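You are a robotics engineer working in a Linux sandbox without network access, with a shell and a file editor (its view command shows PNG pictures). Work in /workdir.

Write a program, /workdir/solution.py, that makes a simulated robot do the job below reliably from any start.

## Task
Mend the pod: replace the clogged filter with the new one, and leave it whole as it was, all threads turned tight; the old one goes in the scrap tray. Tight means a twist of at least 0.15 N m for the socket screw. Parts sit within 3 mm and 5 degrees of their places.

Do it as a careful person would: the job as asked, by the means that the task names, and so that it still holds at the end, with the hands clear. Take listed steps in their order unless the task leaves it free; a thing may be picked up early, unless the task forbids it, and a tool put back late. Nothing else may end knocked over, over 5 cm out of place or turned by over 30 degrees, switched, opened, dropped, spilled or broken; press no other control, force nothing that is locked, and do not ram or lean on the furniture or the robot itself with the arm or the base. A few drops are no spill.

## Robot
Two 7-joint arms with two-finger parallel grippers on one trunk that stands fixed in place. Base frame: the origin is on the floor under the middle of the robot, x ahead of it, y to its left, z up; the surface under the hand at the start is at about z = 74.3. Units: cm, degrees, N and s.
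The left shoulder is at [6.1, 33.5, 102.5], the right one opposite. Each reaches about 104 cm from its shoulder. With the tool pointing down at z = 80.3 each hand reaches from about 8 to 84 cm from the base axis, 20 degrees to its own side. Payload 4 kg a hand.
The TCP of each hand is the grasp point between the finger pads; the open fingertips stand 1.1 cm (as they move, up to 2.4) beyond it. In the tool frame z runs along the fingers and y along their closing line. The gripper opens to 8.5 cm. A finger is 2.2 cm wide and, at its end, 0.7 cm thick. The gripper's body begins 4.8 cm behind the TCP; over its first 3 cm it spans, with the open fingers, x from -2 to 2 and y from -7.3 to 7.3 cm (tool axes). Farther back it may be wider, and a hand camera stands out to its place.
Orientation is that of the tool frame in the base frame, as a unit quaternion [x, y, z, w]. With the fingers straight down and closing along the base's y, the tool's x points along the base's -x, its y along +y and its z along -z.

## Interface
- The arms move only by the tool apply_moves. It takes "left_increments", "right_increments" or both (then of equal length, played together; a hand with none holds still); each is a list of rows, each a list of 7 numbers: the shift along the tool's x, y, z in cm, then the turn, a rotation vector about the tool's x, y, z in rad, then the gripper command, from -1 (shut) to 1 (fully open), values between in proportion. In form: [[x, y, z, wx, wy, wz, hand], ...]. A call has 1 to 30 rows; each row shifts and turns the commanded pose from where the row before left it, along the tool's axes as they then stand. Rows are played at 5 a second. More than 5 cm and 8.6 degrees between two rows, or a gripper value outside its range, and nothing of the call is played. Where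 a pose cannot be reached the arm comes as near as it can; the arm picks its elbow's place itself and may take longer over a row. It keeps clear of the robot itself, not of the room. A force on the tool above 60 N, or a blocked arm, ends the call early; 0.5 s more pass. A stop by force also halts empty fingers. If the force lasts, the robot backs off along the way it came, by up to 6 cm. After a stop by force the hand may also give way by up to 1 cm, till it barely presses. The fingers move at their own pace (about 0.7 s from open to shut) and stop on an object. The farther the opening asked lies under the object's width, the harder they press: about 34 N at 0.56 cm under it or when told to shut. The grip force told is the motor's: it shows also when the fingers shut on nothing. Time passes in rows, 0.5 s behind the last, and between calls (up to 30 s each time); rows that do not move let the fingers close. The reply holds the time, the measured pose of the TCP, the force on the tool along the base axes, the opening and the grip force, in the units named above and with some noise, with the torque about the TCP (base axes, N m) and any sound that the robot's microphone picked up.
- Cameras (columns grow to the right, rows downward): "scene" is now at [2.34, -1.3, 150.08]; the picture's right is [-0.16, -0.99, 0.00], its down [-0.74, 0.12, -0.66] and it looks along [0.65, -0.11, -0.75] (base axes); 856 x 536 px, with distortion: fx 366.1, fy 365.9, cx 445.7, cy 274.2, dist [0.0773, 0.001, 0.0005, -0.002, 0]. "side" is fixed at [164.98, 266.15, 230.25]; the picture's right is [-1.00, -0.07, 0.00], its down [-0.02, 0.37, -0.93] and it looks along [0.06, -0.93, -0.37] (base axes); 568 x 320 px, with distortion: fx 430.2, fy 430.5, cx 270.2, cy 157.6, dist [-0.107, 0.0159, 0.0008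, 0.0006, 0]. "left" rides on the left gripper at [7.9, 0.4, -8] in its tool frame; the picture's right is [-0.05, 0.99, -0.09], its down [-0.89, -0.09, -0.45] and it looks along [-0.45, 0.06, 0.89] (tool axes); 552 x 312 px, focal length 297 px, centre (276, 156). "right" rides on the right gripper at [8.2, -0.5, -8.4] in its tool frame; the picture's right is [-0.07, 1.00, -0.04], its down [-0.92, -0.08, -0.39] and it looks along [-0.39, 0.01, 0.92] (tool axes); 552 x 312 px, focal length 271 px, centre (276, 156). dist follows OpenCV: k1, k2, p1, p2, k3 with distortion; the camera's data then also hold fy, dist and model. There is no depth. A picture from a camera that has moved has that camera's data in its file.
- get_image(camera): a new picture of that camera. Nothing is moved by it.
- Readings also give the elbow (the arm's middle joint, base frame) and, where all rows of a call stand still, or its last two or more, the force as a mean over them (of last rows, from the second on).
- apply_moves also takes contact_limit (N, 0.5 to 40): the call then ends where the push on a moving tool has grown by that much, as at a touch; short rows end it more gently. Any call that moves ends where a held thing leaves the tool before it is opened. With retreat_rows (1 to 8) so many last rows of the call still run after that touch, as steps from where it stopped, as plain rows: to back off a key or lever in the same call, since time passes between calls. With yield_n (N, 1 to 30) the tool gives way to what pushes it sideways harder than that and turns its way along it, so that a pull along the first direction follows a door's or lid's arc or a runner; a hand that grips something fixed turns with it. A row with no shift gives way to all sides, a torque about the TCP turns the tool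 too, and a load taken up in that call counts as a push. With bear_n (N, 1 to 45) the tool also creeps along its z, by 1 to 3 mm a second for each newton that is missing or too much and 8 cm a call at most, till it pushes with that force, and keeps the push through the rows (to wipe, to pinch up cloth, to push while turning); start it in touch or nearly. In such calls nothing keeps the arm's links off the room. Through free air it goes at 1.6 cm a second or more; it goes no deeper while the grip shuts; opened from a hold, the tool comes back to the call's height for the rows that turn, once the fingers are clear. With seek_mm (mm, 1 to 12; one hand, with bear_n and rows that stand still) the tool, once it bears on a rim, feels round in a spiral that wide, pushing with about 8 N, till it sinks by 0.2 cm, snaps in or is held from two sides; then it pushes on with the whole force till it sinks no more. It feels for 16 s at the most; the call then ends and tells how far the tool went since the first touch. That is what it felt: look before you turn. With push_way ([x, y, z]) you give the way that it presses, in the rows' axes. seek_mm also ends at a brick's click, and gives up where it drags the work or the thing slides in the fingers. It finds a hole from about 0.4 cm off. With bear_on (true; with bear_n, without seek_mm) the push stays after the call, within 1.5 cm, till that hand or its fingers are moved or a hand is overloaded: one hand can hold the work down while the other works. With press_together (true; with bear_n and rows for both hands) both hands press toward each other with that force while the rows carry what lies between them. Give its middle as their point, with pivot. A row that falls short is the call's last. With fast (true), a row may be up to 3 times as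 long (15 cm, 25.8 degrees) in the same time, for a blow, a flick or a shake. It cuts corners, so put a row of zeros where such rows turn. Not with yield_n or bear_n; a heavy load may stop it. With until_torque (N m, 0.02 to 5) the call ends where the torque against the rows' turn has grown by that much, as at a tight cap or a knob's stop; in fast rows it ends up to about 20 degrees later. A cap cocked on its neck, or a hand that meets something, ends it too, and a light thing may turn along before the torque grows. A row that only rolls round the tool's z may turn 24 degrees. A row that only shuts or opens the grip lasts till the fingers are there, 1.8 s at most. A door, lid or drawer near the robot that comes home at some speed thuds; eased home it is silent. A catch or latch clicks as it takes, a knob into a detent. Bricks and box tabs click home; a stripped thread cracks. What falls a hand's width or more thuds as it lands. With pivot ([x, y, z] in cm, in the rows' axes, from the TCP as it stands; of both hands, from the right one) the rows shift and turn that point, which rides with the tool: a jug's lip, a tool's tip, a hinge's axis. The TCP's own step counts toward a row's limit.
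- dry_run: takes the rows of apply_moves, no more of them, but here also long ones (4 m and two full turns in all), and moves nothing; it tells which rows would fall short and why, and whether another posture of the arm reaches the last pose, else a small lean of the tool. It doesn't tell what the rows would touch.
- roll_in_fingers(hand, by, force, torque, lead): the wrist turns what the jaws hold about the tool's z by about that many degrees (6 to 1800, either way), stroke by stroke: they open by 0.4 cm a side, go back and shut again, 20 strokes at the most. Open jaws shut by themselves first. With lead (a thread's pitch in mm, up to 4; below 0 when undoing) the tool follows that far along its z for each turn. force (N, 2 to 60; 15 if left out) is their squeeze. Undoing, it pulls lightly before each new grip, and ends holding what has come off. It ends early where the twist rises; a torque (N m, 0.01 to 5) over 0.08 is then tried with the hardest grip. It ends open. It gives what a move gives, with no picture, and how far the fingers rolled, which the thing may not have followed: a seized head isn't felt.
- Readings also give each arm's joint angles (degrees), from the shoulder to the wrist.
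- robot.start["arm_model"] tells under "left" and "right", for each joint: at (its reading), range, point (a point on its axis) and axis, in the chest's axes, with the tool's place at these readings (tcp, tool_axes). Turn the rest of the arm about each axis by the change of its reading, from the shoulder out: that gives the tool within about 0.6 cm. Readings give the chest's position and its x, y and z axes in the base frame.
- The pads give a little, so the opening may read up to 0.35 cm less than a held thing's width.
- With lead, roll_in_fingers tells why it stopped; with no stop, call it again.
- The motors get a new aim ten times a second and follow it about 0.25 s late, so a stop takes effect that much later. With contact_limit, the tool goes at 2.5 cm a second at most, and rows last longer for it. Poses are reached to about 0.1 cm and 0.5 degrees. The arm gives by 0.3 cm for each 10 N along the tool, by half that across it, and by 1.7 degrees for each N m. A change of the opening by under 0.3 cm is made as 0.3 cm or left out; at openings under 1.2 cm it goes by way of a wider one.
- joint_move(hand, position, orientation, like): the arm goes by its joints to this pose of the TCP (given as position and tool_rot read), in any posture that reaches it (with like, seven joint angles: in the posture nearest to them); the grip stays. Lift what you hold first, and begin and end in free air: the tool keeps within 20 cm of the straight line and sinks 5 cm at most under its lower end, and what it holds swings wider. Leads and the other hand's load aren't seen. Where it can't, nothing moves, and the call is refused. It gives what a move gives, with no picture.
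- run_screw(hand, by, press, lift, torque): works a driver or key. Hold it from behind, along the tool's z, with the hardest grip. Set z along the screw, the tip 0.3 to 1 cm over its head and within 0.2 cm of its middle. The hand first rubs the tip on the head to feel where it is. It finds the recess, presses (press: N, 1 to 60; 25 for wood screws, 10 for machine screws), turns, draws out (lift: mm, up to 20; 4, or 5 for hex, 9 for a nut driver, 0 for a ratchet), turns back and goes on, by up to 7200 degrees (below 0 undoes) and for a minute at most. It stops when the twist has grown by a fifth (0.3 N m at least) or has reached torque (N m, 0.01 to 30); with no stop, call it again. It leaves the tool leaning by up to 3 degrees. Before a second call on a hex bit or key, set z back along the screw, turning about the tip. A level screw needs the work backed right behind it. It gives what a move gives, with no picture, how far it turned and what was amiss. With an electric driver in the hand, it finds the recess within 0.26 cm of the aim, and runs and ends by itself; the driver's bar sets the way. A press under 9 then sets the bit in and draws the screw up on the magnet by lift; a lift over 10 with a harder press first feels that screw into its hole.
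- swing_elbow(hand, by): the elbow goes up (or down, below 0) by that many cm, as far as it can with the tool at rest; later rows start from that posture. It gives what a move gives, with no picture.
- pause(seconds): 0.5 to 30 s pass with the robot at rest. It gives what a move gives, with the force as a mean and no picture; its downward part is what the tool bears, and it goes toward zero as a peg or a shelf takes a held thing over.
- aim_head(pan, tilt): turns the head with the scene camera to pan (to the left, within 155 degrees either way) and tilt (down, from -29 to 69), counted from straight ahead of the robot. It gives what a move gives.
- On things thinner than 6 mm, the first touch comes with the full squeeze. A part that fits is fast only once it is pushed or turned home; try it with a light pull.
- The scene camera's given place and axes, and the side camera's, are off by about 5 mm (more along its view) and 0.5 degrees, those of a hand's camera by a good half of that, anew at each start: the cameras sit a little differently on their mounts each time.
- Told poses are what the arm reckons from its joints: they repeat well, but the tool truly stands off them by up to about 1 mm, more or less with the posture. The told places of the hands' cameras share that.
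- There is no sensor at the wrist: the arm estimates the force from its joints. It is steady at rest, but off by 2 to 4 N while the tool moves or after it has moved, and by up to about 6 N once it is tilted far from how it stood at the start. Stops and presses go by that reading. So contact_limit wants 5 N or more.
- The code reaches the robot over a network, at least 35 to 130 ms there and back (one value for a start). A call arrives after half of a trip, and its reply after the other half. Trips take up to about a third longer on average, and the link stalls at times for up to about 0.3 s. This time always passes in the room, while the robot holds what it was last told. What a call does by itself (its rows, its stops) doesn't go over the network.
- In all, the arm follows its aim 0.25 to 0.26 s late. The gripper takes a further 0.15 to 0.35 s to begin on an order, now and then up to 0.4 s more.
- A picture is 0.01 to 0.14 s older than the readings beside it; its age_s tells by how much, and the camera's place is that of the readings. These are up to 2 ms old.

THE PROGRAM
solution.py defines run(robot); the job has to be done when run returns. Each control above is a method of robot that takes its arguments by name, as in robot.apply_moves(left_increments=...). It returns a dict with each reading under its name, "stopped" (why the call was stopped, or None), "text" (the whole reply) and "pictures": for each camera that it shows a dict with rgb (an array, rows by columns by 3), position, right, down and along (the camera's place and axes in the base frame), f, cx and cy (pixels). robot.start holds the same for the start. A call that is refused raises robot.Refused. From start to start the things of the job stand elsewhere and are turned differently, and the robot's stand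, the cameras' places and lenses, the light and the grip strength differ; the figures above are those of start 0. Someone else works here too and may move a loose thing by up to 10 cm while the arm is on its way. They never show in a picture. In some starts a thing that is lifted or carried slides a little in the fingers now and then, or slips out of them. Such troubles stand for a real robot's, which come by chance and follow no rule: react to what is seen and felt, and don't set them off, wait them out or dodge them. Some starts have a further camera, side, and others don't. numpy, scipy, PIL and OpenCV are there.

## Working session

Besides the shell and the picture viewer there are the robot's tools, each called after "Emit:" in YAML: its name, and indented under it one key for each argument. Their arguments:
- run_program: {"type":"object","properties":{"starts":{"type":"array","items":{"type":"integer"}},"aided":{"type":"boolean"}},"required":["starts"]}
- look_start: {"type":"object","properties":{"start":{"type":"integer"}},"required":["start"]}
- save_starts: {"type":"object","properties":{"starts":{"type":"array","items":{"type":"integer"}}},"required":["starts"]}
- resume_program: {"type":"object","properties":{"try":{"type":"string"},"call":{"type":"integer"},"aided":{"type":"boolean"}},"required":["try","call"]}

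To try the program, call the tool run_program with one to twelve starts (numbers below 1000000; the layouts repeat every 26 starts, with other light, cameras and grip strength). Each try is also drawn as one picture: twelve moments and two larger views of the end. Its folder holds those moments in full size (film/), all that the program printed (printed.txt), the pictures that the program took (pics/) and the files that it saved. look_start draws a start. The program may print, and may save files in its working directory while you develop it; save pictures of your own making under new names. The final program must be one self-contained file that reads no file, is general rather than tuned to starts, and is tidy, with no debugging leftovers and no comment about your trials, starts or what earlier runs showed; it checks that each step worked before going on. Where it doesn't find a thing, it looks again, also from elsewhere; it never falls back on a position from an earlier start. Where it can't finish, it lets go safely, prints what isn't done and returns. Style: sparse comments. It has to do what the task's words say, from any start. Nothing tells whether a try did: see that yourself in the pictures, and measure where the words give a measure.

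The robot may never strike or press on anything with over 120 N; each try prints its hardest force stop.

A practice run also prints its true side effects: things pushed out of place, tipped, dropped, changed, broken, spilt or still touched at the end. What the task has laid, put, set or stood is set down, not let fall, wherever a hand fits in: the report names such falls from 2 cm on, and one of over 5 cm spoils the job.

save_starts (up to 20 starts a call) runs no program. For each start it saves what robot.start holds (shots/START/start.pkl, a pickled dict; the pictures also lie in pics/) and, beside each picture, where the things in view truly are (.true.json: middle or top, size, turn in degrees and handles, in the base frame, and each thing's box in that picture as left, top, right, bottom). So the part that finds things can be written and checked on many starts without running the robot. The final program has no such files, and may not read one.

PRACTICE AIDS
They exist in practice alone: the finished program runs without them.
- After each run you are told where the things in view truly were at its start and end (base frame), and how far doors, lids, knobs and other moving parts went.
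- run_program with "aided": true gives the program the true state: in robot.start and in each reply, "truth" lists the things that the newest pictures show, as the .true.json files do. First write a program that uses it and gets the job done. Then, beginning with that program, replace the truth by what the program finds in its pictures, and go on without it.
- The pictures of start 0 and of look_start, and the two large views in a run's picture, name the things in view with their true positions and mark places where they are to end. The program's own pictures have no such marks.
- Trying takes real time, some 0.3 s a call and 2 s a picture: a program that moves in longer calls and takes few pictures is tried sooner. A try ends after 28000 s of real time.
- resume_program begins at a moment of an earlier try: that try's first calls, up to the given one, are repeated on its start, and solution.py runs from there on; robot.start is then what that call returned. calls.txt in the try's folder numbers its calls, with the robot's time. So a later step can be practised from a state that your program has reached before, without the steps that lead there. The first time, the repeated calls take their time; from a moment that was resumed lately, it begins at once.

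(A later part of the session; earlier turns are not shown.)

```bash
cd /workdir && wc -l src/*.py && cat src/a_geometry.py src/b_vision.py
```

```text
   70 src/a_geometry.py
  223 src/b_vision.py
  120 src/c_things.py
  210 src/d_arm.py
  147 src/e_bench.py
  285 src/f_handling.py
  274 src/g_job.py
  204 src/old_vision.py
   50 src/z_dev.py
 1583 total
"""Replaces the clogged filter of the vacuum pod. Lengths in cm, angles in degrees; poses are 4 x 4 matrices."""
from collections import namedtuple
from contextlib import suppress
from copy import copy
from functools import cache
from itertools import chain, product

import cv2
import numpy as np
from scipy.spatial import ConvexHull
from scipy.spatial.transform import Rotation

X, Y, Z = np.eye(3)


# ---------------------------------------------------------------- geometry

def shift(x=0.0, y=0.0, z=0.0):
    pose = np.eye(4)
    pose[:3, 3] = x, y, z
    return pose


def turn(vector):
    pose = np.eye(4)
    pose[:3, :3] = cv2.Rodrigues(np.radians(np.asarray(vector, float)))[0]
    return pose


def turn_of(pose):
    return np.degrees(Rotation.from_matrix(pose[:3, :3]).as_rotvec())


def turn_about(point, vector):
    return shift(*point) @ turn(vector) @ shift(*-np.asarray(point))


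def upright(point, yaw=0.0):
    return shift(*point) @ turn(Z * yaw)


def nudge(step):
    return shift(*step[:3]) @ turn(step[3:])


def step_of(pose):
    return np.r_[pose[:3, 3], turn_of(pose)]


def carry(pose, points):
    return np.asarray(points) @ pose[:3, :3].T + pose[:3, 3]


def place_of(pose):
    return pose[:3, 3].copy()


def yaw_of(pose):
    return np.degrees(np.arctan2(-pose[0, 1], pose[1, 1]))


def tilt_of(pose):
    return np.degrees(np.arccos(np.clip(pose[2, 2], -1, 1)))


def wrap(angle, period=360.0):
    return (angle + period / 2) % period - period / 2


inv, norm = np.linalg.inv, np.linalg.norm
from a_geometry import *
# ---------------------------------------------------------------- shapes and their edges in pictures

def block(half_x, half_y, low, high):
    return np.array(list(product((-half_x, half_x), (-half_y, half_y), (low, high))), float)


def circle(diameter, z, y=0.0, sides=24):
    angles = np.arange(sides) * 2 * np.pi / sides
    radius = diameter / 2 / np.cos(np.pi / sides)
    return np.c_[radius * np.cos(angles), y + radius * np.sin(angles), np.full(sides, z)]


def drum(diameter, low, high, y=0.0, sides=24):
    return np.r_[circle(diameter, low, y, sides), circle(diameter, high, y, sides)]


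def grid(half, step):
    ticks = np.arange(-round(half / step), round(half / step) + 1) * step
    return np.array([(x, y, 0.0) for x in ticks for y in ticks])


class Shape:
    """Convex solids, and outlines on their upward faces, as points along their edges. Bulk only takes up room."""

    def __init__(self, solids, outlines=(), spacing=0.5, bulk=()):
        self.corners = np.concatenate([*solids, *bulk])
        self.middle = (solids[0].min(0) + solids[0].max(0)) / 2
        self.core = self.middle + 0.75 * (solids[0] - self.middle)
        self.size = norm(np.ptp(self.corners, axis=0))
        hulls = [ConvexHull(corners) for corners in (*solids, *bulk)]
        self.planes = [np.unique(hull.equations.round(6), axis=0) for hull in hulls]
        edges = [(a, b, Z, Z, True) for loop in outlines for a, b in zip(loop, np.roll(loop, 1, 0))]
        for corners, hull in zip(solids, hulls):
            for i, others in enumerate(hull.neighbors):
                for j in others[others > i]:
                    first, second = hull.equations[[i, j], :3]
                    if first @ second < 0.9999:
                        a, b = corners[np.intersect1d(hull.simplices[i], hull.simplices[j])]
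                        edges.append((a, b, first, second, first @ second < 0.8))
        samples = []
        for a, b, first, second, sharp in edges:
            count = int(np.ceil(norm(b - a) / spacing))
            samples += [np.r_[a + (b - a) * (k + 0.5) / count, (b - a) / norm(b - a), first, second, sharp]
                        for k in range(count)]
        samples = np.array(samples)
        self.points, self.ways = samples[:, :3], samples[:, 3:6]
        self.faces, self.sharp = samples[:, 6:12].reshape(-1, 2, 3), samples[:, 12] > 0

    def distance(self, points, most=5.0):
        """About how far the nearest of the points is from the shape; negative inside."""
        near = points[((points > self.corners.min(0) - most) & (points < self.corners.max(0) + most)).all(1)]
        return min((near @ planes[:, :3].T + planes[:, 3]).max(1).min(initial=most) for planes in self.planes)

    def hides(self, points, eye):
        hidden = np.zeros(len(points), bool)
        for planes in self.planes:
            depth = points @ planes[:, :3].T + planes[:, 3] + 0.01
            slope = (eye - points) @ planes[:, :3].T + 1e-12
            crossing = -depth / slope
            enter = np.where(slope < 0, crossing, 0).max(1, initial=0)
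            hidden |= enter < np.where(slope > 0, crossing, 1).min(1, initial=1)
        return hidden

    def edges_from(self, eye):
        facing = np.einsum("ijk,ik->ij", self.faces, eye - self.points) > 0
        chosen = np.flatnonzero(np.where(self.sharp, facing.any(1), facing[:, 0] != facing[:, 1]))
        return chosen[~self.hides(self.points[chosen], eye)]


def gap(shape, pose, obstacles):
    """The room between a shape and the nearest of the (shape, pose) obstacles, up to 5 cm."""
    room = 5.0
    for other, other_pose in obstacles:
        relative = inv(other_pose) @ pose
        distance = other.distance(carry(relative, shape.points))
        if distance < 5:
            room = min(room, distance, shape.distance(carry(inv(relative), other.points)))
    return room


def sample(image, pixels):
    flat = pixels.clip(-99, 9999).reshape(len(pixels), -1, 2).astype(np.float32)
    return cv2.remap(image, flat, None, cv2.INTER_LINEAR).reshape(*pixels.shape[:-1], -1)


class View:
    """A picture, its camera's pose, and the (shape, pose) screens that may stand in the way."""

    def __init__(self, picture):
        self.rgb = picture["rgb"]  #DEV
        self.image = cv2.GaussianBlur(picture["rgb"].astype(np.float32), (0, 0), 0.7)
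        self.size = np.array(self.image.shape[1::-1])
        self.camera = shift(*picture["position"])
        axes = np.c_[picture["right"], picture["down"], picture["along"]]
        self.camera[:3, :3] = Rotation.from_matrix(axes).as_matrix()
        self.focal = np.array([picture["f"], picture.get("fy") or picture["f"]])
        self.centre = np.array([picture["cx"], picture["cy"]]) - 0.5
        self.lens = picture.get("dist")
        self.hands, self.screens, self.grains = [], [], {}

    def project(self, points, camera=None):
        local = carry(inv(self.camera if camera is None else camera), points)
        depth = np.maximum(local[..., 2], 0.5)
        x, y = local[..., 0] / depth, local[..., 1] / depth
        if self.lens is not None:
            k1, k2, p1, p2, k3 = self.lens[:5]
            r2 = np.minimum(x * x + y * y, 3)
            gain = 1 + r2 * (k1 + r2 * (k2 + r2 * k3))
            x, y = (x * gain + 2 * p1 * x * y + p2 * (r2 + 2 * x * x),
                    y * gain + 2 * p2 * x * y + p1 * (r2 + 2 * y * y))
        return np.stack([x, y], -1) * self.focal + self.centre

    def on_level(self, pixels, z):
        flat = (np.asarray(pixels, float).reshape(-1, 2) - self.centre) / self.focal
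        if self.lens is not None:
            flat = cv2.undistortPoints(flat[:, None], np.eye(3), np.asarray(self.lens, float))[:, 0]
        rays = np.c_[flat, np.ones(len(flat))] @ self.camera[:3, :3].T
        return place_of(self.camera) + rays * (z - self.camera[2, 3]) / np.minimum(rays[:, 2:], -0.01)

    def scale(self, pose):
        """Pixels to the centimetre at that place."""
        return self.focal[0] / max(carry(inv(self.camera), place_of(pose))[2], 5)

    def sees(self, points):
        pixels = self.project(points)
        free = ((pixels > 3) & (pixels < self.size - 4)).all(-1)
        for shape, pose in self.screens:
            back = inv(pose)
            free[free] = ~shape.hides(carry(back, points[free]), carry(back, place_of(self.camera)))
        return free

    def edges(self, shape, pose):
        """The shape's visible edge points, their pixels and normals, and their share of those facing the camera."""
        facing = shape.edges_from(carry(inv(pose), place_of(self.camera)))
        chosen = facing[self.sees(carry(pose, shape.points[facing]))]
        points = shape.points[chosen]
        pixels = self.project(carry(pose, points))
        along = self.project(carry(pose, points + 0.01 * shape.ways[chosen])) - pixels
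        normals = along[:, ::-1] * [1, -1] / (norm(along, axis=1, keepdims=True) + 1e-12)
        return points, pixels, normals, len(chosen) / max(len(facing), 1)

    def grain(self, blur):
        """Edge direction at each pixel as a doubled angle; its length is near 1 on a clear edge."""
        if blur not in self.grains:
            if blur:
                self.grains[blur] = cv2.GaussianBlur(self.grain(0), (0, 0), blur)
            else:
                log = np.log(self.image + 25)
                gx, gy = cv2.Scharr(log, -1, 1, 0) / 32, cv2.Scharr(log, -1, 0, 1) / 32
                xx, xy, yy = (gx * gx).sum(2), (gx * gy).sum(2), (gy * gy).sum(2)
                self.grains[0] = np.dstack([xx - yy, 2 * xy]) / (xx + yy + 0.05 ** 2)[..., None]
        return self.grains[blur]

    def slide(self, shape, pose, offsets, blur=0):
        """How well the edges match (0 to 1) for the best of the pose's copies shifted by the offsets, and that copy."""
        points, _, normals, share = self.edges(shape, pose)
        if len(points) < 12:
            return 0.0, pose
        every = len(points) * len(offsets) // 200000 + 1
        across, down = normals[::every].T
        grain = sample(self.grain(round(blur)), self.project(carry(pose, points[::every]) + offsets[:, None]))
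        scores = (grain * np.c_[across ** 2 - down ** 2, 2 * across * down]).sum(2).mean(1) * min(1.0, share / 0.4)
        return scores.max(), shift(*offsets[scores.argmax()]) @ pose

    def match(self, shape, pose):
        return self.slide(shape, pose, np.zeros((1, 3)))[0]

    def nearest_edges(self, pixels, normals, reach):
        """Offset along each normal to the likeliest edge, and how clear that edge is."""
        steps = np.arange(-np.ceil(reach) - 1, np.ceil(reach) + 1.1, 0.5)
        lines = pixels[:, None] + steps[:, None] * normals[:, None]
        side = (normals[:, ::-1] * [1, -1])[:, None]
        profile = sum(sample(self.image, (lines + k * side).clip(0, self.size - 1)) for k in (-1, 0, 1)) / 3
        slope = norm(profile[:, 2:] - profile[:, :-2], axis=2)
        before, here, after = slope[:, :-2], slope[:, 1:-1], slope[:, 2:]
        contrast = here / (profile[:, 2:-2].mean(2) + 25)
        clear = np.where((here >= before) & (here > after), contrast ** 2 / (contrast ** 2 + 0.07 ** 2), 0)
        best = np.arange(len(pixels)), np.argmax(clear * np.exp(-(steps[2:-2] / reach) ** 2), 1)
        peak = (before - after)[best] / np.minimum((before - 2 * here + after)[best], -1e-6)
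        return steps[2:-2][best[1]] + 0.25 * peak.clip(-1, 1), clear[best]

    def hues(self, table):
        """Redness, blueness and brightness of each pixel, as logarithms and relative to the table top."""
        spots = self.on_level(list(product(range(5, self.size[0], 12), range(5, self.size[1], 12))), table)
        spots = spots[self.sees(spots) & within_work(spots)]
        red, green, blue = np.log(self.image + 12).transpose(2, 0, 1)
        hues = np.dstack([red - green, blue - green, green])
        return hues - np.median(sample(hues, self.project(spots)) if len(spots) else hues.reshape(-1, 3), 0)


def within_work(points):
    return (points[:, 0] > 38) & (norm(points[:, :2] * [1, 0.8], axis=1) < 105)


def fit(views, shape, pose, freedom, frame=None, reach=6):
    """Moves the pose until the shape's edges lie on those that the pictures show within reach pixels.

    freedom holds the expected errors along and about the axes of frame, by default a level one at the pose.
    """
    frame = shift(*place_of(pose)) if frame is None else frame
    pose = inv(frame) @ pose
    ways = np.diag(freedom)[np.flatnonzero(freedom)]
    state = np.zeros(len(ways))
    for reach in np.geomspace(max(reach, 2), 1.5, 4 + int(2 * np.log(max(reach, 2)))):
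        now = frame @ nudge(state @ ways) @ pose
        nearby = [frame @ nudge(state @ ways + 1e-3 * way) @ pose for way in ways]
        rows = []
        for view in views:
            points, pixels, normals, _ = view.edges(shape, now)
            if len(points):
                slopes = [((view.project(carry(near, points)) - pixels) * normals).sum(1) * 1e3 for near in nearby]
                rows.append(np.array([*view.nearest_edges(pixels, normals, reach), *slopes]))
        if not rows:
            break
        rows = np.concatenate(rows, 1)
        offsets, clear, slopes = rows[0], rows[1], rows[2:]
        step = np.zeros(len(ways))
        for _ in range(4):
            weighted = slopes * clear / (1 + ((step @ slopes - offsets) / (0.5 * reach)) ** 2) ** 2
            step = np.linalg.solve(weighted @ slopes.T + np.eye(len(ways)), weighted @ offsets - state)
        state += step
    return frame @ nudge(state @ ways) @ pose
```

```bash
cd /workdir && cat src/c_things.py src/d_arm.py
```

```text
from b_vision import *
# ---------------------------------------------------------------- the gripper and the things of the job

SCREW_Y, SCREW_TOP, SOCKET, LEAD, THREAD = 6.32, 1.6, 0.5, 0.125, 0.5  # on the plate; THREAD is the engaged length
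FILTER_SEAT, PLATE_SEAT, VALVE_SEAT, FLANGE = 4.6, 6.2, 7.1, 0.8
RACK_HOLES, RACK_FLOOR, TRAY_FLOOR = (4.5, -1.0, -5.0), 0.6, 0.4
WIDE = 8.5


def tips(width):
    """How far the fingertips stand beyond the TCP at this opening."""
    return np.sqrt(5.7 ** 2 - (width / 2 - 0.55) ** 2) - 3.25


def mirrored(points):
    return np.array([(side * x, y, z) for x, y, z in points for side in (-1, 1)])


@cache
def gripper(width):
    tip, inner = tips(width), width / 2
    finger = mirrored((x, y, z) for x, outer, z in ((0.7, inner + 0.75, tip), (1.15, inner + 1.1, tip - 0.4),
                                                    (1.4, inner + 3.2, tip - 4), (2, 7.3, -4.8)) for y in (inner, outer))
    camera = block(3.5, 3, -12.5, -7.5) + 7.5 * X
    return Shape([finger, finger * [1, -1, 1], block(2, 7.3, -7.8, -4.8), block(4, 4.6, -31, -7.8), camera], spacing=0.8)


@cache
def fingers(width):
    return Shape(np.split(gripper(width).corners[:32], 2), spacing=5)


PAD_OUTLINE = (1.093, -2.662), (1.093, 0.652), (0.964, 0.953), (0.663, 1.082)
OPEN_PADS = Shape([mirrored((x, side * y, z) for x, z in PAD_OUTLINE for y in layer)
                   for layer in ((4.287, 4.439), (4.439, 4.957)) for side in (-1, 1)], spacing=0.2)

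FOOT = block(4.15, 12.95, 0, 1.95)
CLOSED_POD = Shape([block(2.585, 7.61, 1.95, 7.0), block(2.555, 4.76, 7.0, 9.45), FOOT])
BODY = Shape([block(2.59, 7.61, 1.95, PLATE_SEAT), FOOT] + [drum(0.58, PLATE_SEAT, 7.35, y, 12) for y in (-3.41, 3.41)],
             [circle(d, PLATE_SEAT, y, 16) for d in (1.3, 0.77) for y in (-SCREW_Y, SCREW_Y)])
PLATE = Shape([block(2.585, 7.61, 0, FLANGE), block(2.555, 4.76, FLANGE, 3.25)],
              bulk=[drum(1.4, FLANGE, SCREW_TOP + THREAD, y, 12) for y in (-SCREW_Y, SCREW_Y)], spacing=0.4)
SCREW = Shape([drum(1.29, -0.8, 0)], [circle(0.67, 0, sides=6)], 0.1)
FILTER = Shape([np.r_[drum(3.0, 2.28, 2.86), circle(2.72, 3.0)], drum(2.9, 0.55, 2.28),
                np.r_[circle(2.4, 0), circle(3.0, 0.55)]], [circle(1.66, 3.0)], 0.4)
VALVE = Shape([np.r_[drum(2.29, 0.55, 1.37), circle(2.0, 1.51)], drum(1.5, 0, 0.55, sides=12),
               np.r_[drum(0.58, 1.51, 2.55, sides=12), circle(0.35, 2.8, sides=12)]], spacing=0.32)
HANDLE_SECTION = [(a * y, b * z) for y, z in ((1.1, 0.71), (0.71, 1.1)) for a in (-1, 1) for b in (-1, 1)]
KEY = Shape([mirrored((x, k * y, 10.3 + k * z) for x, k in ((3.42, 1), (3.81, 0.65)) for y, z in HANDLE_SECTION),
             drum(0.66, 0, 9.2, sides=12)], spacing=0.3)
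RACK = Shape([block(2.5, 7.0, 0, 5.0)], [circle(0.82, 5.0, y, 12) for y in RACK_HOLES])

Grip = namedtuple("Grip", "pose width opening squeeze")


def downward(yaw=0.0, pitch=0.0):
    return turn(Z * yaw) @ turn(Y * -pitch) @ turn(X * 180)


def pinches(height, depth, width, yaws, pitches, corner=0.0, squeeze=None):
    """Grips on a thing's axis at this height and this far behind the fingertips, when pitched nearer a pad's corner."""
    return [Grip(shift(z=height) @ downward(yaw, pitch)
                 @ shift(x=corner * np.clip(pitch / 25, -1, 1), z=depth - tips(width)),
                 width, min(width + 1.6, WIDE), width - 0.55 if squeeze is None else squeeze)
            for yaw in yaws for pitch in sorted({side * p for p in pitches for side in (-1, 1)})]


def resting(shape, vector):
    return shift(z=-carry(turn(vector), shape.corners)[:, 2].min()) @ turn(vector)


class Thing:
    """A part with its colour test, the ways it can lie and be held, and where it is (None while not known)."""

    def __init__(self, name, shape, tint, grips=(), lying=(), is_round=False):
        self.name, self.shape, self.tint, self.grips, self.is_round = name, shape, tint, grips, is_round
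        self.rests = [np.eye(4)] + [resting(shape, vector) for vector in lying]
        self.pose = self.last_seen = None

    def spins(self, pose):
        return self.is_round and abs(pose[2, 2]) > 0.9

    def lose(self):
        self.last_seen, self.pose = self.pose, None


def is_green(red, blue, light):
    return red < -0.3


def is_grey_green(red, blue, light):
    return (red < -0.16) & (red > -0.45) & (light < 0.1)


def is_red(red, blue, light):
    return (red > 0.35) & (blue > -0.3)


def is_white(red, blue, light):
    return (blue - red > 0.09) & (red > -0.24) & (light > -0.8)


def is_yellow(red, blue, light):
    return blue < -0.2


def is_brown(red, blue, light):
    return (red - blue > 0.12) & (red > 0.04) & (red < 0.45)


def is_table(red, blue, light):
    return (abs(red) < 0.08) & (blue < 0.08) & (blue > -0.25) & (light > -0.5)


AROUND, LEANS, STEEP = range(0, 360, 30), (0, 12, 24, 36), (50, 65, 115, 130, 145, 160)
FILTER_GRIPS = pinches(2.5, 0.6, 3.0, AROUND, LEANS, 0.5) + pinches(1.6, 0.6, 3.0, AROUND, STEEP)
VALVE_GRIPS = pinches(1.35, 0.6, 2.3, AROUND, LEANS, 0.5) + pinches(1.35, 0.5, 2.3, AROUND, (48, 60), 0.6)
PLATE_GRIPS = pinches(2.0, 1.3, 5.2, (90, -90), LEANS)
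KEY_GRIPS = pinches(10.3, 1.9, 2.2, (0, 180), LEANS + (44,), squeeze=0.0)
KEY_END_GRIPS = pinches(10.3, 0.3, 7.6, (90, -90), (35, 50, 65), squeeze=0.0)
from c_things import *
# ---------------------------------------------------------------- the arms

class Mishap(Exception):
    """A step did not work and may be tried again."""


class Stuck(Exception):
    """The job cannot go on."""


HOME, STRAIGHT = (-30, 5, 0, 88, 0, 87, 0), (0, 2, 0, 90, 0, 88, 0)
FLIP = turn(X * 180)


def sunflower(count, pitch=0.06):
    """Level offsets that cover a growing disc evenly, beginning in its middle."""
    k = np.arange(count)
    return pitch * np.sqrt(k)[:, None] * np.c_[np.cos(2.4 * k), np.sin(2.4 * k), 0 * k]


class Link:
    """The robot and its latest readings."""

    def __init__(self, robot):
        self.robot, self.reply = robot, robot.start

    def call(self, control, **arguments):
        self.reply = getattr(self.robot, control)(**arguments)

    def view(self, camera):
        return View(self.robot.get_image(camera=camera)["pictures"][camera])


class Arm:
    """Tracks the commanded pose (aim) of one hand, and the pose (hold) of what it holds in the tool's frame."""

    def __init__(self, link, side):
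        self.link, self.side = link, side
        self.model = link.reply["arm_model"][side]
        self.chest = np.array(link.reply["chest position"], float)
        joints = np.array(self.model["point"], float)
        shoulder = np.r_[joints[0, :2], joints[1, 2]]
        self.shoulder = self.chest + shoulder
        self.upper, self.fore = norm(joints[3] - shoulder), norm(joints[5] - joints[3])
        self.hand = norm(joints[5] - self.model["tcp"])
        self.reach = self.upper + self.fore - 1.2
        self.bias, self.mount, self.calibrated = np.zeros(3), np.eye(4), False
        self.aim, self.opening = self.pose, WIDE
        self.camera = inv(self.pose) @ View(link.reply["pictures"][side]).camera
        self.home = self.pose_at(HOME)
        self.held = self.grip = self.hold = self.seen_hold = None

    def read(self, name):
        return self.link.reply[f"{self.side}_{name}"]

    @property
    def pose(self):
        pose = shift(*(self.read("position") + self.bias))
        pose[:3, :3] = Rotation.from_quat(self.read("tool_rot")).as_matrix()
        return pose

    @property
    def width(self):
        return round(self.read("gripper_width"), 1)

    def pose_at(self, angles):
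        pose = shift(*self.model["tcp"])
        pose[:3, :3] = Rotation.from_matrix(np.transpose(self.model["tool_axes"])).as_matrix()
        for i in reversed(range(7)):
            change = angles[i] - self.model["at"][i]
            pose = turn_about(self.model["point"][i], np.multiply(self.model["axis"][i], change)) @ pose
        return shift(*self.chest) @ pose

    def take_posture(self, angles):
        pose = self.pose_at(angles)
        self.link.call("joint_move", hand=self.side, position=place_of(pose).tolist(), like=list(angles),
                       orientation=Rotation.from_matrix(pose[:3, :3]).as_quat().tolist())
        self.aim = self.pose

    def unfold(self):
        """Goes to the rest posture, in which all joints are well within their ranges."""
        for detour in ([], [STRAIGHT], [(np.add(self.model["at"], STRAIGHT) / 2).tolist(), STRAIGHT]):
            try:
                for angles in detour + [HOME]:
                    self.take_posture(angles)
                return
            except self.link.robot.Refused:
                note("posture refused")  #DEV
                continue
        self.move([self.home])

    def wrist(self, pose):
        return pose[:3, 3] - self.hand * pose[:3, 2] - self.shoulder

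    def attitude(self, pose):
        """The tool's lean from straight down as a rotation vector, the arm's bearing, and the tool's twist from it."""
        x, y, z = pose[:3, 2]
        lean = np.array([y, -x, 0]) * np.degrees(np.arccos(min(1, max(-1, -z)))) / (np.hypot(x, y) + 1e-12)
        bearing = np.degrees(np.arctan2(*self.wrist(pose)[1::-1]))
        return lean, bearing, wrap(yaw_of(turn(-lean) @ pose @ FLIP) - bearing)

    def strain(self, pose):
        """How awkward the pose is for the arm with its elbow up; infinite where it is out of range."""
        wrist = self.wrist(pose)
        span = norm(wrist)
        if not 32 < span < self.reach or pose[2, 2] > -0.4:
            return np.inf
        lean, bearing, twist = self.attitude(pose)
        slope = (np.arcsin(wrist[2] / span)
                 - np.arccos((span ** 2 + self.fore ** 2 - self.upper ** 2) / (2 * span * self.fore)))
        forearm = np.r_[wrist[:2] / norm(wrist[:2]) * np.cos(slope), np.sin(slope)]
        bend = np.degrees(np.arccos(min(1, forearm @ pose[:3, 2])))
        if abs(twist) > 145 or bend > 110:
            return np.inf
        return ((norm(lean) / 25) ** 2 + (twist / 120) ** 2 + (bearing / 50) ** 2
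                + max(0, span - self.reach + 2.5) ** 2 / 4 + max(0, 25 - bend) ** 2 / 25)

    def play(self, poses, stride=4.0, swing=8.4, **options):
        """Leads the tool through the poses. Returns whether it ran without a stop."""
        rows = []
        for pose in poses:
            change = inv(self.aim) @ pose
            way, vector = place_of(change), turn_of(change)
            count = int(max(norm(way) / stride, norm(vector) / swing)) + 1
            rows += [[*(way / count @ turn(vector * k / count)[:3, :3]), *np.radians(vector / count),
                      2 * self.opening / WIDE - 1] for k in range(count)]
            self.aim = pose
        for first in range(0, len(rows), 30):
            options[f"{self.side}_increments"] = np.round(rows[first:first + 30], 7).tolist()
            self.link.call("apply_moves", **options)
            stopped = self.link.reply["stopped"] or ""
            cut_short = bool(stopped) or "out of reach" in self.link.reply["text"]
            trace(self, options)  #DEV
            if cut_short:
                self.aim = self.pose
            if self.held:
                self.held.pose = self.pose @ self.hold
                if "left the tool" in stopped or self.width < self.grip.width - 0.45:
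                    thing, self.held = self.held, None
                    thing.lose()
                    raise Mishap(f"the {thing.name} slipped out of the fingers")
            if cut_short:
                return False
        return True

    def move(self, poses, **options):
        """A move through free air, after which the reading tells something about the commanded pose."""
        if not self.play(poses, **options):
            raise Mishap(f"the {self.side} arm was stopped on its way")
        self.aim = self.aim @ nudge(step_of(inv(self.aim) @ self.pose) / 2)

    def creep(self, pose, force=9):
        """A slow move that yields at a touch. A stop counts only if a light push meets something too."""
        for _ in range(4):
            if self.play([pose], stride=0.5, contact_limit=force):
                self.aim = self.aim @ nudge(step_of(inv(self.aim) @ self.pose) / 2)
                return
            before = self.pose
            way = place_of(pose) - place_of(before)
            if norm(way) < 0.3:
                return
            self.play([shift(*way * min(1, 0.4 / norm(way))) @ before])
            if norm(place_of(self.pose) - place_of(before)) < 0.18:
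                self.play([shift(*way * -0.3 / norm(way)) @ before])
                break
        raise Mishap(f"the {self.side} hand met resistance")

    def set_fingers(self, opening):
        self.opening = opening
        self.play([self.aim, self.aim])

    def lower(self, goal, height):
        """Lets the tool down to goal in short steps from that height, pecking around where it meets a rim."""
        offsets = iter(sunflower(40 if height > 0.8 else 1, 0.075))
        offset = next(offsets)
        self.creep(shift(z=height) @ goal)
        while offset is not None:
            height = max(height - 0.45, -0.25)
            self.play([shift(*offset + height * Z) @ goal])
            left = self.pose[2, 3] - goal[2, 3]
            if left < 0.22 and height < -0.1:
                return
            if left - height > 0.3:
                note("rim", left, offset)  #DEV
                height = left + 0.15
                lifted, offset = shift(*offset + (height + 0.2) * Z) @ goal, next(offsets, None)
                self.play([lifted] if offset is None else [lifted, shift(*offset + height * Z) @ goal])
        raise Mishap(f"the {self.held.name} did not go down into its place")

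    def view(self):
        view = self.link.view(self.side)
        view.camera = shift(*self.bias) @ view.camera @ self.mount
        view.hands = [(fingers(self.width), self.pose)]
        return view

    def calibrate(self, views):
        """Finds how the camera sits on its bracket from the open fingers in its pictures, and corrects those views."""
        own = [copy(view) for view in views]
        for view in own:
            view.camera, view.screens = inv(view.hands[0][1]) @ view.camera, []
        offsets = np.concatenate([grid(1.1, 0.1) + z * Z for z in np.arange(-1.2, 1.3, 0.3)]) @ own[0].camera[:3, :3].T
        _, seen = max((view.slide(OPEN_PADS, np.eye(4), offsets, 1) for view in own), key=lambda found: found[0])
        seen = fit(own, OPEN_PADS, seen, (0.5, 0.5, 0.5, 0.3, 0.3, 0.3), own[0].camera, reach=4)
        note("calibrated", step_of(inv(own[0].camera) @ inv(seen) @ own[0].camera), [v.match(OPEN_PADS, seen) for v in own])  #DEV
        if max(view.match(OPEN_PADS, seen) for view in own) < 0.4:
            raise Stuck(f"the {self.side} camera does not show the fingers")
        self.mount, self.calibrated = inv(own[0].camera) @ inv(seen) @ own[0].camera, True
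        for view in views:
            view.camera = view.camera @ self.mount
```

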